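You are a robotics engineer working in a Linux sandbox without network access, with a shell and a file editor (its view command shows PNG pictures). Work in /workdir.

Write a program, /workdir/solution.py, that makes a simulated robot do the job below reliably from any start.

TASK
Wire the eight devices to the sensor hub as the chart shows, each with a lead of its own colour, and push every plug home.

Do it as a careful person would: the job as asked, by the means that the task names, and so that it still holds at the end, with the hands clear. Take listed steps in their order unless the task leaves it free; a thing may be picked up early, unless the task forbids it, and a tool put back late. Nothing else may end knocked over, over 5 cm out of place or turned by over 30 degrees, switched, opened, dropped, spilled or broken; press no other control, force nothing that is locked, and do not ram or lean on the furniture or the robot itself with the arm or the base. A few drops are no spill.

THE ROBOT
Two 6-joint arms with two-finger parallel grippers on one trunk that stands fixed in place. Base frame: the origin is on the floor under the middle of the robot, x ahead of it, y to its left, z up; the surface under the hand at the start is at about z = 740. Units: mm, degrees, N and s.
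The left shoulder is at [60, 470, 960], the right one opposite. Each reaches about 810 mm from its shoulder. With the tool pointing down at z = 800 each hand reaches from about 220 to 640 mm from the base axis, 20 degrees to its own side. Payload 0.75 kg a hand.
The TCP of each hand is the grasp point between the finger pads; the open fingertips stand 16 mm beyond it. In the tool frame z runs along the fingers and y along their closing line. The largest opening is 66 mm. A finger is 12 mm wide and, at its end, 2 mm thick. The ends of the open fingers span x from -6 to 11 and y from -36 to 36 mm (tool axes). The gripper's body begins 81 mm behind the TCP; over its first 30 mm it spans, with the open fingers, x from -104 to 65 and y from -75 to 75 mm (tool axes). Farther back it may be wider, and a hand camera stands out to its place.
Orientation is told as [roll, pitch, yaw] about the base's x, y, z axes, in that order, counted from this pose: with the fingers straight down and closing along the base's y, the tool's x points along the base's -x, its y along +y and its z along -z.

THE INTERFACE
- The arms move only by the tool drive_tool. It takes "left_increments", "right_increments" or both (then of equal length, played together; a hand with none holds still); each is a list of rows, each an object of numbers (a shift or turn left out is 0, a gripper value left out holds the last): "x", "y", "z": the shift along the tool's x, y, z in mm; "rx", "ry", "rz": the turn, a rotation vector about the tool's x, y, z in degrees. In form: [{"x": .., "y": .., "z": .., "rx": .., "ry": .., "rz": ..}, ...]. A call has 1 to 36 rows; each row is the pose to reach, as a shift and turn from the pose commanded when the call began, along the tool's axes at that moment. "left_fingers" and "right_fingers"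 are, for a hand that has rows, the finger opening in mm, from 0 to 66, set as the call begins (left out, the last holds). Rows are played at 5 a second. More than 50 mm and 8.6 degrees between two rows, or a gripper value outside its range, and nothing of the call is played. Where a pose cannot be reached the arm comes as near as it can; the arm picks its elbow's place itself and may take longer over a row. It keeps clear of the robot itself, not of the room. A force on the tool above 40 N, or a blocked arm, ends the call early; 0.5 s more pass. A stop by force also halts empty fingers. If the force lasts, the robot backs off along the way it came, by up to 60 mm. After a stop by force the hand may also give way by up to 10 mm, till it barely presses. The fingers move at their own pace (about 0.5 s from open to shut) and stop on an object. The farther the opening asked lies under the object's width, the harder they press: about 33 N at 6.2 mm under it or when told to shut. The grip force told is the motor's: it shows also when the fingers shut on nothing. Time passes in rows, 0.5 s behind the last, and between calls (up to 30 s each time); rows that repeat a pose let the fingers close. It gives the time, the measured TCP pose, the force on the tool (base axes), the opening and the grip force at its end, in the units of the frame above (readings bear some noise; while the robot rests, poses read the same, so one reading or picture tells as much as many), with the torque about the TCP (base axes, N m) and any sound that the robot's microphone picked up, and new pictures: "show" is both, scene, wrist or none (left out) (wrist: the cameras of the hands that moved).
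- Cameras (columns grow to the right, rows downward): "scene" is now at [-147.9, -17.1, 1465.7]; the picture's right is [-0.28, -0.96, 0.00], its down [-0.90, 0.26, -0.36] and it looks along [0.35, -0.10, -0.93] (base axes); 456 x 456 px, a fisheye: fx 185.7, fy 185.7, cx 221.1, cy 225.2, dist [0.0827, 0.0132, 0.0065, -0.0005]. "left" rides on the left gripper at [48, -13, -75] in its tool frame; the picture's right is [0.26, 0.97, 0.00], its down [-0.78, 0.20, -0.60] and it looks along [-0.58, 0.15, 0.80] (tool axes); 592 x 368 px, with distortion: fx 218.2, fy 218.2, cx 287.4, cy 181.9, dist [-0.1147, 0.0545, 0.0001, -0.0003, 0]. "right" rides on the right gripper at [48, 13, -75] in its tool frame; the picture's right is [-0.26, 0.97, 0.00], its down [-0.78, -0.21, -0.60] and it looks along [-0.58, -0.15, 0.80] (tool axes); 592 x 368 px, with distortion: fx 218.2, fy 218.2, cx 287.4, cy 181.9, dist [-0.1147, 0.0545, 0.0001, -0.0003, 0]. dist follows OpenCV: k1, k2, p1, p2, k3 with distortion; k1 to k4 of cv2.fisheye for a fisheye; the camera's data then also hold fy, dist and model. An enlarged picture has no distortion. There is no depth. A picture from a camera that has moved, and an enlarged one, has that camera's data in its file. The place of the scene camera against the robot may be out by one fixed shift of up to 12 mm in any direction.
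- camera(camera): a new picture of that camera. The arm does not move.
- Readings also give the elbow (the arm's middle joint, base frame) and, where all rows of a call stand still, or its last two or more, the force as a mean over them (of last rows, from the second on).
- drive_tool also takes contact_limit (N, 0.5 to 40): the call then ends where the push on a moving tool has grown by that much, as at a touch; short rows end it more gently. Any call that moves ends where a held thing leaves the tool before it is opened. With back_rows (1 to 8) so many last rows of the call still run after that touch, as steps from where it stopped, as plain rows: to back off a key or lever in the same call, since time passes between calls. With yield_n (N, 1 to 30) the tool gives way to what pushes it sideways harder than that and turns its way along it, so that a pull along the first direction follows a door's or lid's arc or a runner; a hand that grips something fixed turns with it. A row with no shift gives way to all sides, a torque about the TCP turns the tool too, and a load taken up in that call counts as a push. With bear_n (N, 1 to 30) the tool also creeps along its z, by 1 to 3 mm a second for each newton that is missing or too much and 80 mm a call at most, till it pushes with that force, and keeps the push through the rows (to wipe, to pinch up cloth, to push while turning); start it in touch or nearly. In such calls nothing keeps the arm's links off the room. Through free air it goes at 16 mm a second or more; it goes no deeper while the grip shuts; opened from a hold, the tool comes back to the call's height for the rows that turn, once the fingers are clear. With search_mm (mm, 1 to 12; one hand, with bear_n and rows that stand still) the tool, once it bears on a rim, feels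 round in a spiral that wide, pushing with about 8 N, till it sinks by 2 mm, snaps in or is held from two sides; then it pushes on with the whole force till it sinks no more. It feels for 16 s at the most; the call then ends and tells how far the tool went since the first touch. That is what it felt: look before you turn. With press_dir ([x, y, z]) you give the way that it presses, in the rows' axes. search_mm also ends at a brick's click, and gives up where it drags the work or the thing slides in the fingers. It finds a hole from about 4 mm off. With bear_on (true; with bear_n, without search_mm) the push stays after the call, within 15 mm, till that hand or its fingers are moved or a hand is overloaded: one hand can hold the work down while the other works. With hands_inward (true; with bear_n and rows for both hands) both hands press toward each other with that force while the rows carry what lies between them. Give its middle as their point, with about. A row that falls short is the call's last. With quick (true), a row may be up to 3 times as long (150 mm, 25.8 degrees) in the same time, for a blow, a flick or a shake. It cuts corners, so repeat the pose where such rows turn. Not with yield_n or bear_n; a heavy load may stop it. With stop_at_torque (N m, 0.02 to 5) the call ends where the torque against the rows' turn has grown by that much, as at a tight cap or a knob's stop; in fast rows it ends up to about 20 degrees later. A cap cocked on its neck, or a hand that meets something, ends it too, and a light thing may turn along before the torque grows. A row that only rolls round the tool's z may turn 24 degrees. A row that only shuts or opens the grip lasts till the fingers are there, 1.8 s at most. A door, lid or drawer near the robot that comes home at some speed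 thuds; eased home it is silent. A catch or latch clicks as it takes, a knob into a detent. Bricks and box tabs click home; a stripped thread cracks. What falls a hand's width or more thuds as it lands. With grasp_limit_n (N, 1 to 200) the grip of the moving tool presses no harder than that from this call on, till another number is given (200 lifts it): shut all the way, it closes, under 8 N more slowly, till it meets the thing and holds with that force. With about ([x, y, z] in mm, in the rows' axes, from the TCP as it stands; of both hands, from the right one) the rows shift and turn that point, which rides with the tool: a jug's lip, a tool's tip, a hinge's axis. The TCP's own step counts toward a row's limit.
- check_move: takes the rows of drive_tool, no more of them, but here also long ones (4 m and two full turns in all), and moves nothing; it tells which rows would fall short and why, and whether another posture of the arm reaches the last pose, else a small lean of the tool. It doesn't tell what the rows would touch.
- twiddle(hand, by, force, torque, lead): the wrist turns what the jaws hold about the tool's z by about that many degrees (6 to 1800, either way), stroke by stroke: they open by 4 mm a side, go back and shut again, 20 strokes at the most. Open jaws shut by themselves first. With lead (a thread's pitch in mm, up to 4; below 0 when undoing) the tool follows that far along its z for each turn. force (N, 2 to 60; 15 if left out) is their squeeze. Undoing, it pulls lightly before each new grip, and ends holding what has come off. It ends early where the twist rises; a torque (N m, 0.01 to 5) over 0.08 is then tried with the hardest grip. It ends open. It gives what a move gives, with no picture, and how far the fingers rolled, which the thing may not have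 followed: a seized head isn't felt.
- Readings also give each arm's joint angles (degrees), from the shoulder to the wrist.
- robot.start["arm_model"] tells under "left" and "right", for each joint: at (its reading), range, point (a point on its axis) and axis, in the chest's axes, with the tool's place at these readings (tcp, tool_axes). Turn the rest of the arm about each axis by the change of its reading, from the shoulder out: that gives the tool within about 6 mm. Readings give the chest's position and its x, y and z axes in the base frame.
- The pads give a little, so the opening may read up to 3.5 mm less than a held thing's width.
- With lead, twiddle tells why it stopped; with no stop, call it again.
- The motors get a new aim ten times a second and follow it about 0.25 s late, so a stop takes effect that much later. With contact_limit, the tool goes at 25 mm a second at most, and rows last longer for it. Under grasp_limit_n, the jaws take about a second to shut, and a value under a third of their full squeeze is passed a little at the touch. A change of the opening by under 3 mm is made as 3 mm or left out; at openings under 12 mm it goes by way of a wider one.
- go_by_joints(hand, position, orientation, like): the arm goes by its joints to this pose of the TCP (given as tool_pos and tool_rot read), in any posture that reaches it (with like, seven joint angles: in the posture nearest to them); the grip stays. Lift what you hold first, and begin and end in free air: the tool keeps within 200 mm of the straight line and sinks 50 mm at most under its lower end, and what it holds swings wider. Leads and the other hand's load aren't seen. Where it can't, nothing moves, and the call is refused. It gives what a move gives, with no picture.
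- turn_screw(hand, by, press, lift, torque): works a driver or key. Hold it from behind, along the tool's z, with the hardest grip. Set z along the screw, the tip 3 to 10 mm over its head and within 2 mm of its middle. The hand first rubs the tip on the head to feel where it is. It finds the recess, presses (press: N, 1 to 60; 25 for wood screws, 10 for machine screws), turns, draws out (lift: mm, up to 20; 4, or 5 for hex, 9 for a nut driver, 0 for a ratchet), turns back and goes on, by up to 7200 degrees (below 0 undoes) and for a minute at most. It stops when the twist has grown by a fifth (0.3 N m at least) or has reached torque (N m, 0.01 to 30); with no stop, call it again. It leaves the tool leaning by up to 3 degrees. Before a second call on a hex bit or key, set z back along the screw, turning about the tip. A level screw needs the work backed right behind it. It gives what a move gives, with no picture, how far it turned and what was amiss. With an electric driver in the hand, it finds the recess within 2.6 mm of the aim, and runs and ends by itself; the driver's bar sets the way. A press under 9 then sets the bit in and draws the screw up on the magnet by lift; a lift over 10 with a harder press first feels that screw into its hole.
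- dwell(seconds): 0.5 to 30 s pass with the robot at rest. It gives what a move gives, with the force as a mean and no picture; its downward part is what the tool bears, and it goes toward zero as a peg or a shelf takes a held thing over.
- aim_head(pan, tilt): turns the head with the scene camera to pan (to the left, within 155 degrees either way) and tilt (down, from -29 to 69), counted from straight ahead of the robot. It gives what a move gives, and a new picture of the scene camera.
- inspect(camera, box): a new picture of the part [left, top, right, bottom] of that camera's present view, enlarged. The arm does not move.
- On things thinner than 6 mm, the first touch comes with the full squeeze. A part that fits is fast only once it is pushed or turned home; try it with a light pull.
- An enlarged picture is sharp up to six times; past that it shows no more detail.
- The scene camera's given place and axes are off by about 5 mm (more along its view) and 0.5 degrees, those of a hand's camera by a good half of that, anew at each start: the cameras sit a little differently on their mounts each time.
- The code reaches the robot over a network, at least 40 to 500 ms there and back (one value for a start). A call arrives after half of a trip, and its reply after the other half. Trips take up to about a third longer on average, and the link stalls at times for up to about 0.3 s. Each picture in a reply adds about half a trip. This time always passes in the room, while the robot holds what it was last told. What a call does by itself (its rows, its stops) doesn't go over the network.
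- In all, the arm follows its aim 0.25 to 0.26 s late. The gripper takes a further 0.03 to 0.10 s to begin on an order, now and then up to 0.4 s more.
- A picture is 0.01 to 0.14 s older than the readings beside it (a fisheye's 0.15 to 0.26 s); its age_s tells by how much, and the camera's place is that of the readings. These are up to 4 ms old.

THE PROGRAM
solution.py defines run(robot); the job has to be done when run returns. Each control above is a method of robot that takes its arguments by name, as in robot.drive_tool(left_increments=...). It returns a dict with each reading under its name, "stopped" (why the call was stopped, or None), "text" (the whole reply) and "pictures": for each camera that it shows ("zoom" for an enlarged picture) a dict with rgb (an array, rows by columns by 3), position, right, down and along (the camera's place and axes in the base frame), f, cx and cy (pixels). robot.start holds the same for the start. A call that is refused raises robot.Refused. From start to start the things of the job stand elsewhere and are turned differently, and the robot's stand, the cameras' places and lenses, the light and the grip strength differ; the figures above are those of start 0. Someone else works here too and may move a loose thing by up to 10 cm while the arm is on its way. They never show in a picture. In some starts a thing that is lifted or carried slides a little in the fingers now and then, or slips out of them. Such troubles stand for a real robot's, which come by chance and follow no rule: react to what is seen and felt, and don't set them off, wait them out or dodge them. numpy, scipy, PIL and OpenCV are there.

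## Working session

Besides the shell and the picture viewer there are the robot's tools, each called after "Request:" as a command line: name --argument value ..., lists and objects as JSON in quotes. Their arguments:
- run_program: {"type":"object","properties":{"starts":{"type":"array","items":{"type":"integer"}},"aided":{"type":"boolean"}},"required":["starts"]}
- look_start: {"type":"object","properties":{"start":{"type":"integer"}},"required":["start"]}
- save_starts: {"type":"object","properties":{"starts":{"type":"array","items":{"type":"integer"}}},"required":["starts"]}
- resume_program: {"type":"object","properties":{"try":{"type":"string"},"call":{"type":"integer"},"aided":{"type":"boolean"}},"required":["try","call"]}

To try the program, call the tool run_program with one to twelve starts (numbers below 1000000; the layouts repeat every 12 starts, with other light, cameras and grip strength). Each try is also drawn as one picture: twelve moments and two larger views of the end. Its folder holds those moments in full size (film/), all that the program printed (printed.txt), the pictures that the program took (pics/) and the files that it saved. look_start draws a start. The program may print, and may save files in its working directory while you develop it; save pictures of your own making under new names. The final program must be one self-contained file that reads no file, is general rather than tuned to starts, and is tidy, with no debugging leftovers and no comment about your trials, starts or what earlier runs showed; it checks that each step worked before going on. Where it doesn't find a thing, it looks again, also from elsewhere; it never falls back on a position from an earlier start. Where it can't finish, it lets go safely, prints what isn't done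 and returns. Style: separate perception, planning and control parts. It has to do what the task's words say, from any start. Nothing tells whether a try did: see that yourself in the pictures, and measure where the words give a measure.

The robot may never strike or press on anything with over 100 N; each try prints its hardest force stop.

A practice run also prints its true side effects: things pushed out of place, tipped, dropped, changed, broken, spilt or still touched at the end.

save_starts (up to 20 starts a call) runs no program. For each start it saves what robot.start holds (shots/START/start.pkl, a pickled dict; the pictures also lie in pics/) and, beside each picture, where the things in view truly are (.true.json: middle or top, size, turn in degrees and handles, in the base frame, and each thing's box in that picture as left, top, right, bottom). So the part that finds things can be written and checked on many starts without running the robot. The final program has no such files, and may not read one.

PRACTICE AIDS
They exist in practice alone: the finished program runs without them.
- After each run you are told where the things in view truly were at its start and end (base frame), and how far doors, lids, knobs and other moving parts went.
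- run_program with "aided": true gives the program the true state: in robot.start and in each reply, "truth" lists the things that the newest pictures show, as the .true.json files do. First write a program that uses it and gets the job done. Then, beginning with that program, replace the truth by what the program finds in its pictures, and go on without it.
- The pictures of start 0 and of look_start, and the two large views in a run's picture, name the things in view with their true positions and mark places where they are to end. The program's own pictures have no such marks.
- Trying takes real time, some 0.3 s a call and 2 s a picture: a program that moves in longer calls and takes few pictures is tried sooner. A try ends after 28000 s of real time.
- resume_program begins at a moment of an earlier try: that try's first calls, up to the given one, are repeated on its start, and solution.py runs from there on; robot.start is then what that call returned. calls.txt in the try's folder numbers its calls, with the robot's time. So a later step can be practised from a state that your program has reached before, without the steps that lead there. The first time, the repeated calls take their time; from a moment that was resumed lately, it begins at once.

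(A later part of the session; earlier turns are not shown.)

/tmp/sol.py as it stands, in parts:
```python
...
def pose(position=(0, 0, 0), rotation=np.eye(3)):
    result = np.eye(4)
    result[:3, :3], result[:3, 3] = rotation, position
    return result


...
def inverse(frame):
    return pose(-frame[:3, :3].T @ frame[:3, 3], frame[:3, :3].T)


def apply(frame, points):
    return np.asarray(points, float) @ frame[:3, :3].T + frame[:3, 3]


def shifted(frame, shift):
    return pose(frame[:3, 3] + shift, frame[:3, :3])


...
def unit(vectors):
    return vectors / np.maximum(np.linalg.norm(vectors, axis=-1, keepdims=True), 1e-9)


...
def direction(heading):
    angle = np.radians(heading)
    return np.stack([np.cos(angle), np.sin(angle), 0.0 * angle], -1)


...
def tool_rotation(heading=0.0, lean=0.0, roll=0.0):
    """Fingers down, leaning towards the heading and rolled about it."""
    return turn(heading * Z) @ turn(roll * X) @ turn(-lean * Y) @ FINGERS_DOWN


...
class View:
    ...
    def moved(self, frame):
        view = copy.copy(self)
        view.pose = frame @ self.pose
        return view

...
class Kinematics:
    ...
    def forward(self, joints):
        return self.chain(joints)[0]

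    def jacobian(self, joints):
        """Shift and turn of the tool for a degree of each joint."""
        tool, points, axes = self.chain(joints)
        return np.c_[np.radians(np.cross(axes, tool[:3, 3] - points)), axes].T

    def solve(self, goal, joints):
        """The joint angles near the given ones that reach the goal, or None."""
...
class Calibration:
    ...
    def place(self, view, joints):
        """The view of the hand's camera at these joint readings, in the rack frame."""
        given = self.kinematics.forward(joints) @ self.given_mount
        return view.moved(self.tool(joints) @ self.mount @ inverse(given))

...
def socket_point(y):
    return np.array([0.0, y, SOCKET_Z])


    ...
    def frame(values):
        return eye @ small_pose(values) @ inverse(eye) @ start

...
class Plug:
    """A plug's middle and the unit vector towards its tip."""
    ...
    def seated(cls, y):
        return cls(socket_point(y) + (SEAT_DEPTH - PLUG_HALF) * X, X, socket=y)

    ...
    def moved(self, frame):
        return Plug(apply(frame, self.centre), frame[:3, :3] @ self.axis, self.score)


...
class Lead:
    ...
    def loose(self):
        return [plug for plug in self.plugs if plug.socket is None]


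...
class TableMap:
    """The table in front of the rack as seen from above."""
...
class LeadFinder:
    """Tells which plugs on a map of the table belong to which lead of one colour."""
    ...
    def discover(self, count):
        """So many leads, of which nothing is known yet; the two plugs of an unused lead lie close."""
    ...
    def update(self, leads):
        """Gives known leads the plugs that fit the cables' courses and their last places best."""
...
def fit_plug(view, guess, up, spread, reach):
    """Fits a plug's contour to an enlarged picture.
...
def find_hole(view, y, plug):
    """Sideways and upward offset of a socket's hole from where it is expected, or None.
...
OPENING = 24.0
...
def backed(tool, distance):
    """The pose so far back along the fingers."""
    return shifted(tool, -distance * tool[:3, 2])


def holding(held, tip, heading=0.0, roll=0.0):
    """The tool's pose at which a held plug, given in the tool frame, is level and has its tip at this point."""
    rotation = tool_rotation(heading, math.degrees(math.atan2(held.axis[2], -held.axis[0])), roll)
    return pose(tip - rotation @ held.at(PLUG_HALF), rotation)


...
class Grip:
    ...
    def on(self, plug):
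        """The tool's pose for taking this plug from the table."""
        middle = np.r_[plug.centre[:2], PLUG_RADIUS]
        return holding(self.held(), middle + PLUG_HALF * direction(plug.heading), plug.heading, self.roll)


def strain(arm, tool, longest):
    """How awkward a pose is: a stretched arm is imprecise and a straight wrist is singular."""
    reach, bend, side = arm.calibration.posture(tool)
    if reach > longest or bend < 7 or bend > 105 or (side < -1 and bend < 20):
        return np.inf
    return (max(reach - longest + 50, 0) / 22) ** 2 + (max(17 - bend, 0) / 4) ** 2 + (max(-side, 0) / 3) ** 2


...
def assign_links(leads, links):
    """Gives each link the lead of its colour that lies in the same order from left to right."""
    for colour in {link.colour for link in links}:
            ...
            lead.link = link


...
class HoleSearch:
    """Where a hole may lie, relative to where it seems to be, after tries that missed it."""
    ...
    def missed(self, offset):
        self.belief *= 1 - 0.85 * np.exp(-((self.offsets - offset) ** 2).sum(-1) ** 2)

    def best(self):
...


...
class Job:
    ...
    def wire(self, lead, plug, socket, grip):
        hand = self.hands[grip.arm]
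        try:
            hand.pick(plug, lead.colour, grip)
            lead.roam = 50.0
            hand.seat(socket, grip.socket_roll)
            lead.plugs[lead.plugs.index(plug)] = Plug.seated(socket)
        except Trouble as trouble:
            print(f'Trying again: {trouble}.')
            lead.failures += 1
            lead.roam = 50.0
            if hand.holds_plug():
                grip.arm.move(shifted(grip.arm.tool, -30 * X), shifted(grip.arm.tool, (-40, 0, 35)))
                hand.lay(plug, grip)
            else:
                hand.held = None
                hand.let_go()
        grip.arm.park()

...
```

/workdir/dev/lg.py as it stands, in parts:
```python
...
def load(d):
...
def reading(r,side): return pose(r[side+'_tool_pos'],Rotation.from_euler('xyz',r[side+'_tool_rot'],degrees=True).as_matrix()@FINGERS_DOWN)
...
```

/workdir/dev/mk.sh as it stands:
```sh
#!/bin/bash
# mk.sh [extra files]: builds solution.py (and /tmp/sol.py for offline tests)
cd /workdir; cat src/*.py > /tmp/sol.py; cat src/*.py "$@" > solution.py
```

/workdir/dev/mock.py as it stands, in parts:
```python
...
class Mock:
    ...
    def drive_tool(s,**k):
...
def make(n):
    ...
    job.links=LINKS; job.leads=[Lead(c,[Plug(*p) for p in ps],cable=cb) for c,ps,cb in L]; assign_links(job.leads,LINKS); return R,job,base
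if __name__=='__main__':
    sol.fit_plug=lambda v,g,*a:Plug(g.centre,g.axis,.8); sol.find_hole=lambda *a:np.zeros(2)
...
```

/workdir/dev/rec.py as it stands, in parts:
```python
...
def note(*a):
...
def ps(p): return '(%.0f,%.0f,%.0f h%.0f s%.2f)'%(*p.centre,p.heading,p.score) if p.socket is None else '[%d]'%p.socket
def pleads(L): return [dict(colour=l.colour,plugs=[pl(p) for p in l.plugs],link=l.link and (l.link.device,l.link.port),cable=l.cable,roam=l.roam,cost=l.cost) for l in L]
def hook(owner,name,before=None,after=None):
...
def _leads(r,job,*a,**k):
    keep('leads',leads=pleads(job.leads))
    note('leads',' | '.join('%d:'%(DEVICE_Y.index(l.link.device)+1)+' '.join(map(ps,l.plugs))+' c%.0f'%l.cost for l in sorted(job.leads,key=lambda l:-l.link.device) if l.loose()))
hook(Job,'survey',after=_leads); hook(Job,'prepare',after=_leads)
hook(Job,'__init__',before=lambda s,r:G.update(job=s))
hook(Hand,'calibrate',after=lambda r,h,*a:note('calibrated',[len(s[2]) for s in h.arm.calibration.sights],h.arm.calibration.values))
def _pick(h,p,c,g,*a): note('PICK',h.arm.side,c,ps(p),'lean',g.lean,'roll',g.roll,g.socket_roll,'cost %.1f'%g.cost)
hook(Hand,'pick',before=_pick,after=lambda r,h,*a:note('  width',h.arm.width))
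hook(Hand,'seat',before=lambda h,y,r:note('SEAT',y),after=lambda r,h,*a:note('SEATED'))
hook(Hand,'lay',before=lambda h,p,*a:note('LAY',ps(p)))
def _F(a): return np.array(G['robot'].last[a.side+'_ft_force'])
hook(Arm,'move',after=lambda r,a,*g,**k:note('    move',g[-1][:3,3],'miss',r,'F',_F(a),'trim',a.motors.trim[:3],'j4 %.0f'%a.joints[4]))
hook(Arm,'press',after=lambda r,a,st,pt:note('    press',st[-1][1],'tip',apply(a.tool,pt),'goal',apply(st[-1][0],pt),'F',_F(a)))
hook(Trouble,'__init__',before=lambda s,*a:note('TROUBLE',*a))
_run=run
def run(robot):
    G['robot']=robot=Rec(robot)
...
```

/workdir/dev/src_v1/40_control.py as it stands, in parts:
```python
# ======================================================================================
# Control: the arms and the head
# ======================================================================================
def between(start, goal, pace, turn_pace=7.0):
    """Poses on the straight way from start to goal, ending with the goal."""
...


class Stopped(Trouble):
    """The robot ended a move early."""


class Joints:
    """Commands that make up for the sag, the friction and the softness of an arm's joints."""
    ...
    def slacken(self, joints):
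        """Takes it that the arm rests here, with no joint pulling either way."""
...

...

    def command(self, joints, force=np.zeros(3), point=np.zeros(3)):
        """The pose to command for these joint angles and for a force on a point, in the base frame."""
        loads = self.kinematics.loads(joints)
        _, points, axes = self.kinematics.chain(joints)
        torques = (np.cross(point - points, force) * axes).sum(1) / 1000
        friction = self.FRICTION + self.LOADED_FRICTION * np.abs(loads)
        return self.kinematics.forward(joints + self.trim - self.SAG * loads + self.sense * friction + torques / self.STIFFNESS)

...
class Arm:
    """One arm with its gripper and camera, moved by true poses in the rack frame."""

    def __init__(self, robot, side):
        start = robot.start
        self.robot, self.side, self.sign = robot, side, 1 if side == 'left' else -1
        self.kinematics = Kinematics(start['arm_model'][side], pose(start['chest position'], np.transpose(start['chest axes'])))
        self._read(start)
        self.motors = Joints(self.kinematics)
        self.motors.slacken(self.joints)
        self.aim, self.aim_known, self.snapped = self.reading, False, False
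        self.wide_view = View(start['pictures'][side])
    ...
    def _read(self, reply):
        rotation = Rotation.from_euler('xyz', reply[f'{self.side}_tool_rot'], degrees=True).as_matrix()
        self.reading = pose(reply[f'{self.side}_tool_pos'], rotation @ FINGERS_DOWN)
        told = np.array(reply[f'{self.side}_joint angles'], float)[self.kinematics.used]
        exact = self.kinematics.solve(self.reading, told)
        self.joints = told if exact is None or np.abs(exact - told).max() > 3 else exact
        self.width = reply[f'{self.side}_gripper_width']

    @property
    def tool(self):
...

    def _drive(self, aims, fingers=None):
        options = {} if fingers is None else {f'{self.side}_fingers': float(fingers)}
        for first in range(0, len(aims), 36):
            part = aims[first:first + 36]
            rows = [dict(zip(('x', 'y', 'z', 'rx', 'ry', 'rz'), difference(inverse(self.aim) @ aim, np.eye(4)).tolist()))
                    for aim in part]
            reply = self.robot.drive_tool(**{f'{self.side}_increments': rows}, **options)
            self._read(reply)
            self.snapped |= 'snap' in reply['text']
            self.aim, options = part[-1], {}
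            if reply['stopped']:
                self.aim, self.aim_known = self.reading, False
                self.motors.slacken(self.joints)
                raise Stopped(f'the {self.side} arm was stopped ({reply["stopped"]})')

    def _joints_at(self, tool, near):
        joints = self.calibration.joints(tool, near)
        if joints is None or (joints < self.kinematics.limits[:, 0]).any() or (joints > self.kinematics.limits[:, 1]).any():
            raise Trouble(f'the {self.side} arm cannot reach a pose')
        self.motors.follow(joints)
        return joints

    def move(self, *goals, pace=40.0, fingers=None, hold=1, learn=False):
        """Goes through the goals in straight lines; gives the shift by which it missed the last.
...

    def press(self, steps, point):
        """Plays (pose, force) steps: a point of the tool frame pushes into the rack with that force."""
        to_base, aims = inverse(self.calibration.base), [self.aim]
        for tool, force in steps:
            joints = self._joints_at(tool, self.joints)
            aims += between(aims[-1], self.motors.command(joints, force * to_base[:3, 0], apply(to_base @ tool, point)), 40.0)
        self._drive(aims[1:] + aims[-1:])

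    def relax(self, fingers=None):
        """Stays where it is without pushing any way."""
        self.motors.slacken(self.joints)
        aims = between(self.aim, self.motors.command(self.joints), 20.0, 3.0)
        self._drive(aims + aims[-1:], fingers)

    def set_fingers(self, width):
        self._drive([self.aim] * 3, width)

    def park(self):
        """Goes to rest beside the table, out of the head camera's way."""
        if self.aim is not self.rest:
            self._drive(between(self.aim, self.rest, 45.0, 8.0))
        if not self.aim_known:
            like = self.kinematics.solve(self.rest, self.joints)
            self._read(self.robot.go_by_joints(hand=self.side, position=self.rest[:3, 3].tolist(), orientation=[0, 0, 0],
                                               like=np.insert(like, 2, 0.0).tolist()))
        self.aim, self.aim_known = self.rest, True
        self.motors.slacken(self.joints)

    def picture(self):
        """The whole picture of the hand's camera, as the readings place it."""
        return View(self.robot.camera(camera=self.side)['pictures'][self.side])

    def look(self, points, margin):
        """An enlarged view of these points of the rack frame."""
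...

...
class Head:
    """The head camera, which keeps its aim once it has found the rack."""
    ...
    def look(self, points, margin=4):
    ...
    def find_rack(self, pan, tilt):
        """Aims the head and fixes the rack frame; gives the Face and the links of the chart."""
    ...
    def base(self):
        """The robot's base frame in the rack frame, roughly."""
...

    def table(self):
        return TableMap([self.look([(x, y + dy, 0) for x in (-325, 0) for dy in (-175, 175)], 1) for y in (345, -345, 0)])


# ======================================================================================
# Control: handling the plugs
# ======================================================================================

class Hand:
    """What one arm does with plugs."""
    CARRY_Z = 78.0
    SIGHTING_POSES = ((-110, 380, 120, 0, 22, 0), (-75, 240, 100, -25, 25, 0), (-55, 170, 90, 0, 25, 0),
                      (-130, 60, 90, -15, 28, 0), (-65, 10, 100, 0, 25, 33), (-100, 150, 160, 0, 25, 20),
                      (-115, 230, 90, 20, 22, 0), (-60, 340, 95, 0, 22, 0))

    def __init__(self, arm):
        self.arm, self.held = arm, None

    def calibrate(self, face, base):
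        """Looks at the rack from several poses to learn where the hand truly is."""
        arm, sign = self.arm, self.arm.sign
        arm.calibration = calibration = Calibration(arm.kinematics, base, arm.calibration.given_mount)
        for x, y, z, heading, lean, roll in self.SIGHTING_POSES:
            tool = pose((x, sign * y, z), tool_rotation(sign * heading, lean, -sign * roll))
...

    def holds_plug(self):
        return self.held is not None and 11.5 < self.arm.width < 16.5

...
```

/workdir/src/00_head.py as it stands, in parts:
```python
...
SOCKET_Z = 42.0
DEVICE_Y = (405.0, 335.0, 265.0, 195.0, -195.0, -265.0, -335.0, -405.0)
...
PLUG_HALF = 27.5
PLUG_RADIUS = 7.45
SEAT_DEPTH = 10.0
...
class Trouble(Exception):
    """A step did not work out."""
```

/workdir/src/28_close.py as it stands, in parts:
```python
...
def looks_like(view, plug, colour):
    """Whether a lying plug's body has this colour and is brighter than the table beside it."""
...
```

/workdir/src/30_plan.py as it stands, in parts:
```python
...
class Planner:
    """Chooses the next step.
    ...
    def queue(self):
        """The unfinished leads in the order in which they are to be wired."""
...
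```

```bash
cd /workdir && python - <<'EOF'
def sub(path, old, new):
    s=open(path).read(); assert s.count(old)==1,(path,old,s.count(old)); open(path,'w').write(s.replace(old,new))
p='src/40_control.py'
sub(p,'''class Stopped(Trouble):
    """The robot ended a move early."""


''','')
sub(p,'''    def command(self, joints, force''','''    def strive(self, joints, way):
        """Takes it that each joint pulls as it does when the tool moves this way."""
        self.sense = np.sign(np.linalg.solve(self.kinematics.jacobian(joints), np.r_[way, 0, 0, 0]))

    def command(self, joints, force''')
sub(p,'''    """One arm with its gripper and camera, moved by true poses in the rack frame."""
''','''    """One arm with its gripper and camera, moved by true poses in the rack frame."""
    LONGEST_LEAD = 84.0
''')
sub(p,'''        self.width = reply[f'{self.side}_gripper_width']
''','''        self.width = reply[f'{self.side}_gripper_width']
        self.force = np.linalg.norm(reply[f'{self.side}_ft_force'])
''')
sub(p,'''            reply = self.robot.drive_tool(**{f'{self.side}_increments': rows}, **options)
            self._read(reply)
            self.snapped |= 'snap' in reply['text']
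''','''            reply = self._call(self.robot.drive_tool, **{f'{self.side}_increments': rows}, **options)
            self.snapped |= 'snap' in reply['text']
''')
sub(p,"raise Stopped(","raise Trouble(")
sub(p,'''    def _drive(self, aims''','''    def _call(self, control, **arguments):
        try:
            reply = control(**arguments)
        except self.robot.Refused as refusal:
            raise Trouble(f'the {self.side} arm refused a move ({refusal})') from refusal
        self._read(reply)
        return reply

    def _drive(self, aims''')
s=open(p).read()
a=s.index('    def press(self'); b=s.index('    def relax(self')
s=s[:a]+'''    def press(self, steps, point):
        """Plays (pose, force) steps: a point of the tool frame pushes into the rack with that force.

        The shoulder's upright joint is soft, and a command too far ahead of the tool counts as
        a blocked arm. Where that threatens, a side force takes some of the load off this joint.
        """
        to_base, aims = inverse(self.calibration.base), [self.aim]
        for tool, force in steps:
            joints = self._joints_at(tool, self.joints)
            self.motors.strive(joints, to_base[:3, 0])
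            for side in np.arange(0, 14, 0.5):
                aim = self.motors.command(joints, to_base[:3, :3] @ (force, -self.sign * side, 0), apply(to_base @ tool, point))
                if np.linalg.norm(aim[:3, 3] - self.kinematics.forward(joints)[:3, 3]) < self.LONGEST_LEAD:
                    break
            aims += between(aims[-1], aim, 40.0)
        self._drive(aims[1:] + aims[-1:])

'''+s[b:]
a=s.index('    def park(self'); b=s.index('    def picture(self')
s=s[:a]+'''    def park(self):
        """Goes to rest beside the table, out of the head camera's way."""
        with contextlib.suppress(Trouble):
            self._drive(between(self.aim, self.rest, 45.0, 8.0))
        if not self.aim_known or np.linalg.norm(self.reading[:3, 3] - self.rest[:3, 3]) > 90:
            self._call(self.robot.go_by_joints, hand=self.side, position=self.rest[:3, 3].tolist(), orientation=[0, 0, 0],
                       like=np.insert(self.kinematics.solve(self.rest, self.kinematics.home), 2, 0.0).tolist())
        self.aim, self.aim_known = self.rest, True
        self.motors.slacken(self.joints)

'''+s[b:]
a=s.index('    def table(self'); b=s.index('# ======================================================================================\n# Control: handling')
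s=s[:a]+'''    def table(self):
        """A new map of the table, with the row of sockets."""
        return TableMap([self.look([(x, y + dy, z) for x, z in ((-325, 0), (0, 56)) for dy in (-175, 175)], 1)
                         for y in (345, -345, 0)])


'''+s[b:]
a=s.index('    def holds_plug(self')
s=s[:a]+'''    def overview(self, y):
        """A map of a part of the table from the hand's camera."""
        views = []
        for x, z, lean, near, far in ((-272, 215, 0, -325, -175), (-186, 230, 15, -185, 0)):
            self.arm.move(pose((x, y, z), tool_rotation(0, lean)), hold=2)
            views.append(self.arm.look([(x, y + dy, 0) for x in (near, far) for dy in (-150, 150)], 0))
        self.arm.park()
        return TableMap(views)

    def holds(self):
        """Whether the fingers are shut on the plug, or on its cable if that is what they took."""
        return self.held is not None and (11.5 if self.grip.overhang < 1 else 1.0) < self.arm.width < 16.5

    def _look_at(self, plug, margin, *others):
        ends = plug.at(np.array([-31.0, 30.0]))
        return self.arm.look([*(ends + 8 * Y), *(ends - 8 * Y), *others], margin)

    def _find(self, plug, colour):
        """Measures a lying plug from close by; tells whether it is there."""
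        view = self._look_at(plug, 16)
        seen = fit_plug(view, Plug(np.r_[plug.centre[:2], PLUG_RADIUS], direction(plug.heading)), Z, (4, 4, 1.5, 5, 2), 7)
        if seen.score < 0.56 or not looks_like(view, seen, colour):
            return False
        plug.centre, plug.axis = seen.centre, seen.axis
        return True

    def take(self, plug, colour, grip):
        """Takes a plug from the table and lifts it. A plug that is fetched by its cable may be hidden."""
        arm, self.grip = self.arm, grip
        arm.snapped = False
        tool = grip.on(plug)
        arm.move(backed(tool, 110), backed(tool, 70), backed(tool, 58), fingers=OPENING, hold=2, learn=True)
        if not self._find(plug, colour) and grip.overhang < 1:
            raise NoPlug('a plug is not where it was seen')
        tool = grip.on(plug)
        arm.move(backed(tool, 30), backed(tool, 20), learn=True)
        for height in (8, 0):
            if arm.move(backed(tool, height))[2] < -4.5:
                raise Trouble('the fingers landed on something')
        held = plug.moved(inverse(arm.tool))
        self.held = Plug(held.centre * (1, 0, 1), unit(held.axis * (1, 0, 1)))
        arm.set_fingers(0)
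        if not self.holds():
            self.held = None
            raise Trouble('the fingers missed a plug')
        arm.move(backed(tool, 15), self._above(tool), pace=20)

    def _above(self, tool):
        """The pose at carrying height that lies back along the fingers from a pose at the table."""
        return backed(tool, (self.CARRY_Z + self.grip.overhang / 2 - PLUG_RADIUS) / -tool[2, 2])

    def _tip(self):
        return apply(self.arm.tool, self.held.at(PLUG_HALF))

    def _carry(self, *goals):
        """Draws the lifted plug clear of the rack and takes it through the goals; gives the miss at the last."""
        clear = shifted(self.arm.tool, min(-55 - self._tip()[0], 0) * X)
        miss = self.arm.move(clear, *goals, pace=25, hold=2, learn=True)
        if not self.holds():
            raise Trouble('a plug slipped out of the fingers')
        return np.linalg.norm(miss)

    def _sight(self, socket):
        """Measures the held plug anew; gives the hole's offset as the hand sees it."""
        tool = self.arm.tool
        guess = self.held.moved(tool)
        view = self._look_at(guess, 5, socket_point(socket) + 10 * Z)
        up = np.cross(guess.axis, tool[:3, 1])
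        seen = fit_plug(view, guess, up, (2.5, 1, 1.2, 1, 2), 3)
        if seen.score < 0.6:
            seen = max(seen, fit_plug(view, guess, up, (6, 1, 4, 1, 7), 10), key=lambda plug: plug.score)
        if seen.score > 0.45:
            self.held = seen.moved(inverse(tool))
        hole = find_hole(view, socket, self.held.moved(tool))
        return np.zeros(2) if hole is None else hole

    def seat(self, socket):
        """Brings the held plug to the socket, finds the hole, pushes the plug home and lets go."""
        arm, search = self.arm, HoleSearch()

        def at(depth, offset=(0, 0)):
            return holding(self.held, socket_point(socket) + (depth, *offset), self.grip.socket_roll)

        if self._carry(at(-55, (0, self.CARRY_Z - SOCKET_Z)), at(-34, (0, 4)), at(-24), at(-16)) > 8:
            raise Trouble('a cable holds the hand back')
        for _ in range(6):
            hole = self._sight(socket)
            aim = hole + search.best()
            if not self.holds() or not np.isfinite(strain(arm, at(SEAT_DEPTH), 590)):
                raise Trouble('a plug has turned in the fingers')
            for depth in (-9, -5, -2.5):
                if np.abs(arm.move(at(depth, aim), learn=True)[1:]).max() < 0.5 and depth > -9:
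                    break
            arm.press([(at(depth, aim), force) for depth, force in self.ENTRY], self.held.at(PLUG_HALF))
            entry = self._tip() - socket_point(socket)
            entered = self._push_home()
            arm.relax()
            if arm.snapped:
                return self.let_go()
            if not entered:
                search.missed(entry[1:] - hole)
            arm.move(at(-22, aim), at(-15, aim), learn=True)
        raise Trouble('a plug does not go into its socket')

    def _push_home(self):
        """Pushes ever harder till the plug is heard to snap in; tells whether it had entered the hole at all."""
        arm = self.arm
        for force, least_depth in self.PUSHES:
            if arm.snapped or arm.force > 35:
                break
            if self._tip()[0] < least_depth:
                return False
            arm.press([(holding(self.held, self._tip() + X, self.grip.socket_roll), force)] * 2, self.held.at(PLUG_HALF))
        return True

    def let_go(self):
        """Opens the fingers a little and draws them away."""
        arm = self.arm
        arm.relax()
        arm.set_fingers(OPENING)
        self.held = None
        arm.move(backed(arm.tool, 20), backed(arm.tool, 70), pace=20)

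    def lay(self, place):
        """Lays the held plug down and lets go; one that dangles is trailed backwards as it comes down."""
        tool, trail = self.grip.on(place), 0.3 * self.grip.overhang * place.axis
        self._carry(shifted(self._above(tool), trail), shifted(backed(tool, 25), trail / 2), backed(tool, 12))
        self.arm.move(shifted(tool, 1.5 * Z))
        self.let_go()

    def abandon(self, place):
        """Ends a step that went wrong: a plug that is still in the fingers goes back to this place."""
        with contextlib.suppress(Trouble):
            if self.holds() and not self.arm.snapped:
                self.arm.relax()
                return self.lay(place)
        with contextlib.suppress(Trouble):
            self.let_go()
        self.held = None


'''
open(p,'w').write(s)
sub(p,'''    def __init__(self, arm):
        self.arm, self.held = arm, None
''','''    ENTRY = ((0, 0), (2.5, 0), (2.5, 0), (2.5, 0), (3, 3), (4, 6), (5, 9))
    PUSHES = ((14, 3.0), (17.5, 5.5), (20, 5.5), (22.5, 5.5), (25, 5.5), (27, 5.5))

    def __init__(self, arm):
        self.arm, self.held, self.grip = arm, None, None
''')
sub(p,'''(-60, 340, 95, 0, 22, 0))

    ENTRY''','''(-60, 340, 95, 0, 22, 0))
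    ENTRY''')
sub('src/00_head.py','''    """A step did not work out."""
''','''    """A step did not work out."""


class NoPlug(Trouble):
    """A close look did not show the plug that was expected."""
''')
EOF
cat > src/50_job.py <<'EOF'
# ======================================================================================
# The job
# ======================================================================================

class Job:
    MOST_STEPS = 70

    def __init__(self, robot):
        self.head = Head(robot)
        self.arms = [Arm(robot, side) for side in ('left', 'right')]
        self.hands = {arm: Hand(arm) for arm in self.arms}
        self.links, self.leads, self.phantoms, self.table = [], [], [], None
        self.planner = Planner(self.arms, self.leads)

    def prepare(self):
        """Finds the rack, reads the chart and calibrates the hands; if that fails, from another aim of the head."""
        for aim in Head.AIMS:
            for arm in self.arms:
                arm.park()
            try:
                face, self.links = self.head.find_rack(*aim)
                for hand in self.hands.values():
                    hand.calibrate(face, self.head.base())
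                return
            except Trouble as trouble:
                print(f'Looking again: {trouble}.')
        raise Trouble('the rack or the chart cannot be made out')

    def find_leads(self):
        for places in ((), (), (300, 0, -300), (150, -150, 380, -380)):
            self.table = self.head.table()
            for y in places:
                self.look_closer(y)
            self.leads[:] = [lead for colour in self.table.plugs for lead in
                             LeadFinder(self.table, colour).discover(sum(link.colour == colour for link in self.links))]
            if len(self.leads) == len(self.links):
                return assign_links(self.leads, self.links)
        self.leads.clear()
        raise Trouble('the leads cannot be told apart')

    def look_closer(self, y):
        """Adds to the map the plugs that a hand's camera sees about this place."""
        with contextlib.suppress(Trouble):
            for colour, plugs in self.hands[self.arms[0 if y > 0 else 1]].overview(y).plugs.items():
                self.table.plugs[colour] += plugs

    def track_leads(self):
        for colour in self.table.plugs:
            leads = [lead for lead in self.leads if lead.colour == colour and lead.loose()]
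            if leads:
                LeadFinder(self.table, colour, self.phantoms).update(leads)

    def survey(self):
        """Checks that the seated plugs are still in their sockets, and finds the loose ones anew."""
        self.table = self.head.table()
        for lead in self.leads:
            for plug in lead.seated():
                if plug.socket in self.table.empty_sockets:
                    print(f'A plug of {lead.link} has come out.')
                    plug.socket, plug.centre, lead.roam = None, plug.centre - 60 * X, 150.0
        self.track_leads()

    def next_step(self):
        """The next step; a lead whose plugs cannot be made out is looked for from nearer, then put off."""
        while self.planner.queue():
            lead = self.planner.queue()[0]
            last_seen = np.clip(lead.loose()[0].centre[1], -380, 380)
            for y in (None, last_seen, (lead.link.device + lead.link.port) / 2):
                if y is not None:
                    self.look_closer(y)
                    self.track_leads()
                step = self.planner.next_step(self.table)
                if step:
                    return step
            lead.failures += Planner.PATIENCE
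            lead.roam = 150.0
            self.survey()
        return None

    def perform(self, step):
        lead, plug, hand = step.lead, step.plug, self.hands[step.grip.arm]
        lead.shifts += step.socket is None
        try:
            hand.take(plug, lead.colour, step.grip)
            if step.socket is None:
                hand.lay(step.place)
                plug.centre, plug.axis = step.place.centre, step.place.axis
            else:
                hand.seat(step.socket)
        except Trouble as trouble:
            print(f'Trying again: {trouble}.')
            lead.failures += 1
            self.planner.setbacks.append((plug.frame @ step.grip.spot)[:3, 3])
            if isinstance(trouble, NoPlug):
                self.phantoms.append(plug.centre)
            hand.abandon(plug)
        if step.socket is not None and hand.arm.snapped:
            lead.plugs[lead.plugs.index(plug)] = Plug.seated(step.socket)
        lead.roam = 50.0
        hand.arm.park()

    def work(self):
        self.prepare()
        self.find_leads()
        for _ in range(self.MOST_STEPS):
            step = self.next_step()
            if step is None:
                return
            self.perform(step)
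            self.survey()

    def report(self):
        done = [lead.link for lead in self.leads if not lead.loose()]
        for link in self.links:
            if link not in done:
                print(f'Not done: {link}.')
        print(f'{len(done)} of {len(DEVICE_Y)} devices are wired.')


def run(robot):
    job = Job(robot)
    try:
        job.work()
    except Trouble as trouble:
        print(f'Giving up: {trouble}.')
    job.report()
EOF
python - <<'EOF'
s=open('/workdir/dev/rec.py').read()
s=s.replace(",roam=l.roam,cost=l.cost)",",roam=l.roam,failures=l.failures,shifts=l.shifts)")
s=s.replace("+' c%.0f'%l.cost","+(' ?' if l.cable is None else '')")
s=s.replace("hook(Job,'survey',after=_leads); hook(Job,'prepare',after=_leads)","hook(Job,'track_leads',after=_leads); hook(Job,'find_leads',after=_leads); hook(Job,'look_closer',before=lambda j,y:note('CLOSER',y))")
s=s.replace("""def _pick(h,p,c,g,*a): note('PICK',h.arm.side,c,ps(p),'lean',g.lean,'roll',g.roll,g.socket_roll,'cost %.1f'%g.cost)
hook(Hand,'pick',before=_pick,after=lambda r,h,*a:note('  width',h.arm.width))
hook(Hand,'seat',before=lambda h,y,r:note('SEAT',y),after=lambda r,h,*a:note('SEATED'))""",
"""def _step(j,s):
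    g=s.grip; note('STEP',DEVICE_Y.index(s.lead.link.device)+1,g.arm.side,ps(s.plug),'->',s.socket if s.place is None else ps(s.place),'spot %.0f lean %d roll %d/%d hazard %.1f cost %.1f'%(g.overhang*np.sign(g.spot[0,3]),g.lean,g.roll,g.socket_roll,g.hazard,g.cost))
hook(Job,'perform',before=_step)
hook(Hand,'take',after=lambda r,h,*a:note('  width',h.arm.width))
hook(Hand,'seat',after=lambda r,h,*a:note('SEATED'))""")
s=s.replace("hook(Hand,'lay',before=lambda h,p,*a:note('LAY',ps(p)))\n","")
s=s.replace("'goal',apply(st[-1][0],pt),'F',_F(a))","'F',_F(a),'lead %.0f'%np.linalg.norm(a.aim[:3,3]-a.reading[:3,3]))")
s=s.replace("_run=run\n","Job.MOST_STEPS=44\n_run=run\n")
open('/workdir/dev/rec.py','w').write(s)
EOF
bash dev/mk.sh; python -m pyflakes /tmp/sol.py 2>&1 | head; python -c "
import sys; sys.path.insert(0,'/tmp'); import sol"; grep -n "near the rest\|rest\b" runs/017_start20/out.txt | head -3
cat > dev/c2.py <<'EOF'
exec(open('dev/lg.py').read())
# distance from rest at the end of park moves, and check of the silent reset threshold
L=load('runs/017_start22')[-1]; D=[]
for n,s,aim,r,k in aims(L):
    if abs(aim[0,3]-200)<1 and abs(abs(aim[1,3])-470)<1: D.append(np.linalg.norm(np.array(r[s+'_tool_pos'])-aim[:3,3]))
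print(np.sort(D))
EOF
python dev/c2.py
```

```text
python3.13: No module named pyflakes
[ 1.27  1.44  2.37  2.47  2.51  2.87  3.08  3.09  3.1   3.13  3.54  3.98  4.15  4.31  4.36  4.53  5.03  5.47  5.56  6.39  6.87  7.97 12.54 16.44 16.48 17.06 18.18]
```

```bash
cd /workdir && sed -i 's/self.rest\[:3, 3\]) > 90:/self.rest[:3, 3]) > 40:/' src/40_control.py && bash dev/mk.sh && cat > dev/mock2.py <<'EOF'
exec(open('dev/mock.py').read().split("if __name__")[0])
from scipy.interpolate import CubicHermiteSpline
class FakeTable:
    def __init__(s,leads):
        s.eye=np.array([-650,20,740.]); pts=[]; s.empty_sockets=set(); s.plugs={}
        for l in leads:
            a,b=l.plugs; A,B=a.at(-27.5),b.at(-27.5)
            for m in np.arange(100,1500,10):
                c=CubicHermiteSpline([0,1],[A,B],[-a.axis*m,b.axis*m])(np.linspace(0,1,300)); L=np.r_[0,np.cumsum(np.linalg.norm(np.diff(c,axis=0),axis=1))]
                if L[-1]>408: break
            t=np.arange(4,L[-1]-2,4.); c=np.c_[[np.interp(t,L,c[:,k]) for k in range(3)]].T
            c[:,2]=np.maximum(np.interp(t,[0,170],[a.centre[2],3]),np.interp(L[-1]-t,[0,170],[b.centre[2],3])); l.cable=s.at_height(c)
            pts+=[l.cable+d for d in (0,1.5*Y,-1.5*Y,2*X)]
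            for p in l.loose(): pts+=[p.at(np.arange(-20,20,1.5))+direction(p.heading+90)*d for d in(-7,-3,0,3,7)]
        s.things=np.vstack(pts); s.things=s.things[s.things[:,0]<-14]
    at_height=TableMap.at_height
sol.fit_plug=lambda v,g,*a:Plug(g.centre,g.axis,.8); sol.find_hole=lambda *a:np.zeros(2); sol.looks_like=lambda *a:True
Arm.look=lambda s,*a:None
Head.table=lambda s:FakeTable(job.leads); Job.prepare=lambda s:None; Job.find_leads=lambda s:s.survey(); Job.look_closer=lambda s,y:print('CLOSER',y)
w=Job.perform
def perform(s,st):
    g=st.grip; R.minb=99; R.maxj=0; y=st.plug.centre[1]; w(s,st)
    print('%s %s%d/%d/%d h%.0f c%.0f b%.0f'%('W%d'%st.socket if st.place is None else 'S%d>%d,%d@%d'%(y,*st.place.centre[:2],g.overhang),g.arm.side[0].upper(),g.lean,abs(g.roll),abs(g.socket_roll),g.hazard,g.cost,R.minb),end='; ')
Job.perform=perform
for n in range(int(sys.argv[1]),int(sys.argv[2])):
    R,job,base=make(n); job.planner.leads=job.leads; t=time.time(); print('\nlayout',n); job.work(); job.report(); print(R.rows,R.calls,'%.0fs'%(time.time()-t))
EOF
(python dev/mock2.py 0 6 > /tmp/a.txt 2>&1 & python dev/mock2.py 6 12 > /tmp/b.txt 2>&1; wait); cat /tmp/a.txt /tmp/b.txt | cut -c1-1300
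```

```text
layout 0
S333>-80,356@0 L10/0/0 h0 c0 b34; S356>-100,348@0 L10/0/0 h0 c0 b32; S348>-80,352@0 L10/0/0 h0 c0 b32; S352>-140,404@0 L10/0/0 h0 c0 b28; S-344>-140,-356@0 R10/0/0 h0 c0 b18; S-356>-120,-352@0 R10/0/0 h0 c0 b19; S-352>-140,-356@0 R10/0/0 h0 c0 b19; S-356>-160,-360@0 R10/0/0 h0 c0 b17; S-360>-140,-356@0 R10/0/0 h0 c0 b17; S-356>-160,-360@0 R10/0/0 h0 c0 b17; S-360>-140,-352@0 R10/0/0 h0 c0 b17; S-352>-160,-360@0 R10/0/0 h0 c0 b17; S281>-110,340@0 L10/0/0 h0 c0 b34; S236>-110,304@0 L10/0/0 h0 c0 b37; S-278>-80,-340@0 R10/0/0 h0 c0 b25; S-238>-110,-304@0 R10/0/0 h0 c0 b24; S164>-100,272@0 L10/0/0 h0 c0 b42; S119>-100,236@0 L10/0/0 h0 c0 b44; S-169>-80,-272@0 R10/0/0 h0 c0 b36; S-124>-90,-232@0 R10/0/0 h0 c0 b38; W195 L25/0/0 h0 c0 b36; W126 L32/0/0 h0 c1 b37; W-195 R25/0/0 h0 c0 b27; W54 R25/0/35 h0 c2 b12; W-126 R25/0/0 h0 c0 b33; W-265 R25/0/0 h0 c0 b20; W-18 L28/0/35 h0 c5 b15; W265 L25/0/0 h0 c0 b28; W-54 R16/0/16 h0 c2 b16; W-335 R16/0/0 h0 c1 b18; W18 L25/0/35 h0 c2 b12; W335 L25/0/0 h0 c0 b21; W-90 R16/8/8 h0 c3 b14; W-405 R16/8/0 h0 c3 b16; W90 L25/0/16 h0 c0 b27; W405 L25/0/0 h0 c0 b15; 8 of 8 devices are wired.
2368 482 12s

layout 1
S275>-80,304@0 L10/0/0 h0 c0 b35; S-278>-100,-332@0 R18/0/0 h0 c0 b31; S-235>-80,-304@0 R18/0/0 h0 c0 b35; S207>-80,272@0 L18/0/0 h0 c0 b34; S161>-80,236@0 L18/0/0 h0 c0 b37; S-184>-80,-268@43 R10/0/0 h0 c2 b38; S-163>-80,-232@0 R10/0/0 h0 c0 b43; W195 L25/0/0 h0 c0 b33; W126 L25/0/0 h0 c0 b41; W-195 R25/0/0 h0 c0 b30; W54 R28/0/35 h0 c4 b13; W-126 R25/0/0 h0 c0 b38; W-265 R25/0/0 h0 c0 b23; W-18 L28/0/35 h0 c3 b11; W265 L25/0/0 h0 c0 b26; W-54 R25/0/16 h0 c0 b27; W-335 R25/0/0 h0 c0 b17; W18 L25/0/29 h0 c2 b17; W335 L25/0/0 h0 c0 b19; W-90 R22/0/8 h0 c0 b17; W-405 R19/0/0 h0 c0 b17; W90 L25/0/8 h0 c0 b22; W405 L25/0/0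 h0 c0 b14; 8 of 8 devices are wired.
1688 326 8s

layout 2
S344>-80,356@0 L18/0/0 h0 c0 b23; S356>-100,352@0 L10/0/0 h0 c0 b30; S352>-80,356@0 L10/0/0 h0 c0 b29; S356>-100,352@0 L10/0/0 h0 c0 b29; S352>-80,356@0 L10/0/0 h0 c0 b29; S356>-100,356@0 L10/0/0 h0 c0 b29; S356>-80,356@0 L10/0/0 h0 c0 b29; S356>-100,356@0 L10/0/0 h0 c0 b29; S248>-80,304@0 L10/0/0 h0 c0 b40; S-260>-80,-320@0 R10/0/0 h0 c0 b23; S189>-80,244@0 L10/0/0 h0 c0 b35; S146>-110,220@0 L10/0/0 h0 c0 b35; S220>-90,212@0 L10/0/0 h0 c0 b35; S212>-110,220@0 L10/0/0 h0 c0 b35; S220>-90,212@0 L10/0/0 h0 c0 b35; S212>-110,220@0 L10/0/0 h0 c0 b35; S220>-90,212@0 L10/0/0 h0 c0 b35; S212>-110,220@0 L10/0/0 h0 c0 b35; S-202>-120,-272@0 R10/0/0 h0 c0 b33; S-167>-120,-236@0 R10/0/0 h0 c0 b36; W195 L25/0/0 h0 c0 b34; W126 L25/8/8 h0 c2 b33; W-195 R25/0/0 h0 c0 b26; W54 R28/0/35 h0 c4 b13; W-126 R25/0/0 h0 c0 b29; W-265 R25/0/0 h0 c0 b23; W-18 L25/0/35 h0 c4 b16; W265 L25/0/0 h0 c0 b18; W-54 R19/0/16 h0 c1 b17; W-335 R16/0/0 h0 c2 b13; W18 L28/0/29 h0 c2 b16; W335 L25/0/0 h0 c0 b20; W90 L22/0/16 h0 c1 b16; W405 L22/0/0 h0 c0 b17; W-90 R25/0/8 h0 c0 b16; W-405 R16/0/0 h0 c1 b15; 8 of 8 devices are wired.
2412 482 12s

layout 3
S287>-110,304@0 L18/0/0 h0 c0 b24; S-262>-130,-344@0 R10/0/0 h0 c0 b27; S-223>-130,-304@0 R10/0/0 h0 c0 b30; S203>-90,272@0 L18/0/0 h0 c0 b30; S156>-90,236@0 L18/0/0 h0 c0 b35; S-172>-100,-272@0 R18/0/0 h0 c0 b31; S-130>-90,-236@0 R18/0/0 h0 c0 b36; W195 L25/0/0 h0 c0 b36; W126 L32/0/0 h0 c2 b40; W-195 R25/0/0 h0 c0 b27; W54 R25/0/35 h0 c2 b12; W-126 R25/0/0 h0 c0 b35; W-265 R25/0/0 h0 c0 b21; W-18 L28/0/35 h0 c5 b15; W265 L25/0/0 h0 c0 b26; W-54 R25/0/8 h0 c0 b29; W-335 R25/0/0 h0 c0 b15; W18 L25/0/35 h0 c2 b12; W335 L25/0/0 h0 c0 b17; W-90 R16/0/8 h0 c1 b17; W-405 R16/0/0 h0 c1 b18; W90 L19/0/23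 h0 c1 b15; W405 L22/0/0 h0 c0 b16; 8 of 8 devices are wired.
1683 326 8s

layout 4
S336>-80,360@0 L10/0/0 h0 c0 b33; S360>-100,352@0 L10/0/0 h0 c0 b31; S352>-80,356@0 L10/0/0 h0 c0 b31; S356>-100,352@0 L10/0/0 h0 c0 b31; S352>-80,356@0 L10/0/0 h0 c0 b31; S356>-100,352@0 L10/0/0 h0 c0 b31; S352>-80,356@0 L10/0/0 h0 c0 b30; S356>-100,352@0 L10/0/0 h0 c0 b31; S263>-140,404@0 L10/0/0 h0 c0 b27; S-245>-90,-344@0 R18/0/0 h0 c0 b23; S-199>-90,-304@0 R10/0/0 h0 c0 b32; S174>-110,268@0 L10/0/0 h0 c0 b35; S135>-110,236@0 L10/0/0 h0 c0 b38; S-142>-80,-268@0 R10/0/0 h0 c0 b40; S-97>-80,-232@0 R10/0/0 h0 c0 b43; W195 L25/0/0 h0 c0 b31; W126 L22/0/8 h2 c2 b35; W-195 R25/0/0 h0 c0 b29; W54 L32/0/16 h0 c3 b28; W-126 R25/0/0 h0 c0 b37; W-265 R25/0/0 h0 c0 b22; W-18 L28/0/35 h0 c4 b13; W265 L25/0/0 h0 c0 b25; W-54 R25/0/8 h0 c0 b23; W-335 R25/0/0 h0 c0 b16; W18 L28/0/29 h0 c2 b16; W335 L25/0/0 h0 c0 b20; W-90 R25/0/0 h0 c0 b17; W-405 R25/0/0 h0 c1 b12; W90 L25/0/16 h0 c0 b20; W405 L25/0/0 h0 c0 b14; 8 of 8 devices are wired.
2149 422 10s

layout 5
S-361>-120,-376@0 R10/0/0 h0 c0 b23; S356>-110,372@0 L10/0/0 h0 c0 b26; S279>-80,344@0 L26/0/0 h0 c1 b21; S233>-90,304@0 L26/0/0 h0 c1 b26; S-281>-90,-344@0 R18/0/0 h0 c0 b21; S-238>-90,-304@0 R18/0/0 h0 c0 b24; S195>-80,272@0 L10/0/0 h0 c0 b38; S150>-90,236@0 L10/0/0 h0 c0 b40; S-182>-80,-268@0 R10/0/0 h0 c0 b28; S-145>-120,-236@0 R10/0/0 h0 c0 b29; W195 L25/0/0 h0 c0 b34; W126 L25/0/0 h0 c1 b43; W-195 R25/0/0 h0 c0 b27; W54 R28/0/29 h0 c2 b18; W-126 R22/0/0 h0 c0 b17; W-265 R22/0/0 h0 c0 b17; W-18 L28/0/35 h0 c3 b13; W265 L25/0/0 h0 c0 b27; W-54 R25/0/8 h0 c0 b21; W-335 R25/0/0 h0 c0 b14; W18 L25/0/29 h0 c2 b18; W335 L25/0/0 h0 c0 b20; W90 L25/0/8 h0 c0 b16; W405 L19/0/0 h0 c1 b15; W-90 R25/0/0 h0 c0 b15; W-405 R16/0/0 h0 c2 b14; 8 of 8 devices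 are wired.
1848 362 8s

layout 6
S339>-140,356@0 L10/0/0 h0 c0 b23; S356>-120,352@0 L10/0/0 h0 c0 b22; S352>-140,356@0 L10/0/0 h0 c0 b23; S356>-120,352@0 L10/0/0 h0 c0 b22; S352>-140,356@0 L10/0/0 h0 c0 b22; S356>-120,352@0 L10/0/0 h0 c0 b22; S352>-140,356@0 L10/0/0 h0 c0 b22; S356>-160,360@0 L10/0/0 h0 c0 b20; S-344>-130,-412@0 R10/0/0 h0 c0 b26; S-302>-120,-376@0 R10/0/0 h0 c0 b28; S249>-100,272@0 L10/0/0 h0 c0 b34; S272>-80,272@0 L10/0/0 h0 c0 b36; S272>-100,344@0 L10/0/0 h0 c0 b34; S-256>-110,-344@0 R10/0/0 h0 c0 b30; S-212>-110,-304@0 R10/0/0 h0 c0 b33; S210>-110,272@0 L10/0/0 h0 c0 b40; S170>-100,236@0 L10/0/0 h0 c0 b43; S-158>-100,-272@0 R10/0/0 h0 c0 b37; S-112>-100,-236@0 R10/0/0 h0 c0 b40; W195 L25/0/0 h0 c0 b24; W126 L25/0/8 h0 c0 b33; W-195 R25/0/0 h0 c0 b28; W54 R28/0/35 h0 c3 b11; W-126 R25/0/0 h0 c0 b36; W-265 R25/0/0 h0 c0 b22; W-18 L28/0/35 h0 c4 b14; W265 L25/0/0 h0 c0 b27; W-54 R25/0/8 h0 c0 b30; W-335 R25/0/0 h0 c0 b16; W18 L28/0/29 h0 c2 b17; W335 L25/0/0 h0 c0 b20; W-90 R25/0/0 h0 c0 b24; W-405 R22/0/0 h0 c0 b17; W90 L16/0/23 h0 c4 b11; W405 L16/0/0 h0 c2 b14; 8 of 8 devices are wired.
2357 470 13s

layout 7
S-343>-90,-360@0 R10/0/0 h0 c0 b27; S-360>-110,-356@0 R10/0/0 h0 c0 b25; S-356>-90,-360@0 R10/0/0 h0 c0 b25; S-360>-110,-356@0 R10/0/0 h0 c0 b25; S-356>-90,-360@0 R10/0/0 h0 c0 b25; S-360>-110,-356@0 R10/0/0 h0 c0 b25; S-356>-90,-360@0 R10/0/0 h0 c0 b25; S-360>-110,-356@0 R10/0/0 h0 c0 b25; S272>-90,332@0 L18/0/0 h0 c0 b22; S228>-90,300@0 L10/0/0 h0 c0 b34; S-247>-80,-328@0 R10/0/0 h0 c0 b27; S165>-90,260@0 L18/0/0 h0 c0 b41; S123>-80,232@0 L18/0/0 h0 c0 b46; S-160>-110,-272@0 R10/0/0 h0 c0 b36; S-113>-100,-236@0 R10/0/0 h0 c0 b39; W195 L25/0/0 h0 c0 b35; W126 L32/0/0 h0 c1 b37; W-195 R25/0/0 h0 c0 b28; W54 R28/0/35 h0 c3 b11; W-126 R25/0/0 h0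 c0 b35; W-265 R25/0/0 h0 c0 b22; W-18 L25/0/35 h1 c6 b17; W265 L25/0/0 h0 c0 b28; W-54 R25/0/8 h0 c0 b18; W-335 R19/0/0 h0 c1 b14; W18 L25/0/35 h0 c2 b12; W335 L25/0/0 h0 c0 b16; W-90 R16/0/8 h0 c1 b16; W-405 R16/0/0 h0 c1 b17; W90 L19/0/23 h0 c2 b15; W405 L16/0/0 h0 c1 b15; 8 of 8 devices are wired.
2122 422 11s

layout 8
S257>-140,296@0 L10/0/0 h0 c0 b26; S-260>-90,-344@9 R18/0/0 h0 c1 b22; S-214>-90,-304@0 R26/0/0 h0 c1 b17; S189>-100,264@0 L10/0/0 h0 c0 b37; S146>-110,232@0 L10/0/0 h0 c0 b39; S-119>-80,-268@0 R18/0/0 h0 c0 b35; S-73>-80,-232@0 R18/0/0 h0 c0 b38; W195 L25/0/0 h0 c0 b29; W126 L25/0/8 h0 c0 b33; W-195 R25/0/0 h0 c0 b28; W54 L28/0/23 h0 c1 b21; W-126 R25/0/0 h0 c0 b36; W-265 R25/0/0 h0 c0 b21; W-18 L28/0/35 h0 c4 b14; W265 L25/0/0 h0 c0 b27; W-54 R25/0/8 h0 c0 b22; W-335 R25/0/0 h0 c0 b16; W18 L19/0/35 h0 c4 b13; W335 L19/0/0 h0 c0 b18; W-90 R16/0/8 h0 c1 b18; W-405 R16/0/0 h0 c1 b18; W90 L16/0/23 h0 c2 b17; W405 L19/0/0 h0 c1 b14; 8 of 8 devices are wired.
1700 326 7s

layout 9
S360>-140,372@0 L10/0/0 h0 c0 b23; S254>-80,324@0 L10/0/0 h0 c0 b29; S-281>-80,-336@0 R10/0/0 h0 c0 b24; S-236>-110,-304@0 R10/0/0 h0 c0 b27; S177>-90,272@0 L10/0/0 h0 c0 b44; S132>-90,236@9 L10/0/0 h3 c4 b46; S-203>-90,-272@0 R10/0/0 h0 c0 b34; S-158>-90,-236@0 R10/0/0 h0 c0 b36; W195 L25/0/0 h0 c0 b34; W126 L25/0/8 h0 c0 b34; W-195 R25/0/0 h0 c0 b24; W54 R28/0/35 h0 c3 b11; W-126 R25/0/0 h0 c0 b26; W-265 R25/0/0 h0 c0 b22; W-18 L28/0/35 h0 c5 b15; W265 L25/0/0 h0 c0 b28; W-54 R19/0/16 h0 c1 b17; W-335 R22/0/0 h0 c0 b15; W18 L22/0/35 h0 c3 b16; W335 L16/0/0 h0 c1 b18; W-90 R25/0/0 h0 c0 b19; W-405 R25/0/0 h0 c0 b12; W90 L16/0/23 h0 c2 b15; W405 L16/0/0 h0 c2 b12; 8 of 8 devices are wired.
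1736 338 8s

layout 10
S278>-90,344@0 L18/0/0 h0 c0 b21; S242>-90,304@0 L10/0/0 h0 c0 b33; S-274>-130,-340@0 R10/0/0 h0 c0 b22; S-238>-130,-304@0 R10/0/0 h0 c0 b22; S170>-150,272@0 L10/0/0 h0 c0 b36; S122>-120,236@0 L10/0/0 h0 c0 b40; S-148>-100,-272@0 R26/0/0 h0 c1 b29; S-103>-90,-236@0 R18/0/0 h0 c0 b39; W195 L25/0/0 h0 c0 b33; W126 L25/0/8 h0 c0 b33; W-195 R25/0/0 h0 c0 b28; W54 R28/0/35 h0 c3 b11; W-126 R25/0/0 h0 c0 b36; W-265 R25/0/0 h0 c0 b22; W-18 L28/0/35 h0 c4 b14; W265 L25/0/0 h0 c0 b27; W-54 R16/0/16 h0 c2 b14; W-335 R16/0/0 h0 c2 b13; W18 L25/0/35 h0 c2 b12; W335 L22/0/0 h0 c0 b17; W90 L25/0/16 h0 c0 b19; W405 L19/0/0 h0 c0 b17; W-90 R16/0/8 h0 c2 b13; W-405 R25/0/0 h0 c0 b12; 8 of 8 devices are wired.
1754 338 9s

layout 11
S-355>-90,-376@22 R10/0/0 h0 c2 b22; S284>-90,340@0 L10/0/0 h0 c0 b28; S254>-90,304@0 L10/0/0 h0 c0 b30; S-290>-90,-340@0 R18/0/0 h0 c0 b14; S-248>-90,-304@0 R10/0/0 h0 c0 b27; S164>-80,268@0 L18/0/0 h0 c0 b32; S120>-80,236@0 L10/0/0 h0 c0 b40; S-124>-150,-272@0 R10/0/0 h0 c0 b31; S-158>-130,-236@0 R10/0/0 h0 c0 b36; W195 L25/0/0 h0 c0 b34; W126 L25/0/0 h0 c0 b43; W-195 R25/0/0 h0 c0 b24; W54 R25/0/35 h0 c2 b12; W-126 R25/0/0 h0 c0 b36; W-265 R25/0/0 h0 c0 b21; W-18 L28/0/35 h0 c3 b12; W265 L25/0/0 h0 c0 b26; W-54 R19/0/8 h0 c1 b14; W-335 R16/0/0 h0 c1 b16; W18 L19/0/35 h0 c3 b16; W335 L19/0/0 h0 c1 b16; W-90 R16/0/8 h0 c1 b15; W-405 R25/8/0 h0 c3 b11; W90 L25/0/8 h0 c0 b26; W405 L22/0/0 h0 c0 b16; 8 of 8 devices are wired.
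1787 350 8s
```

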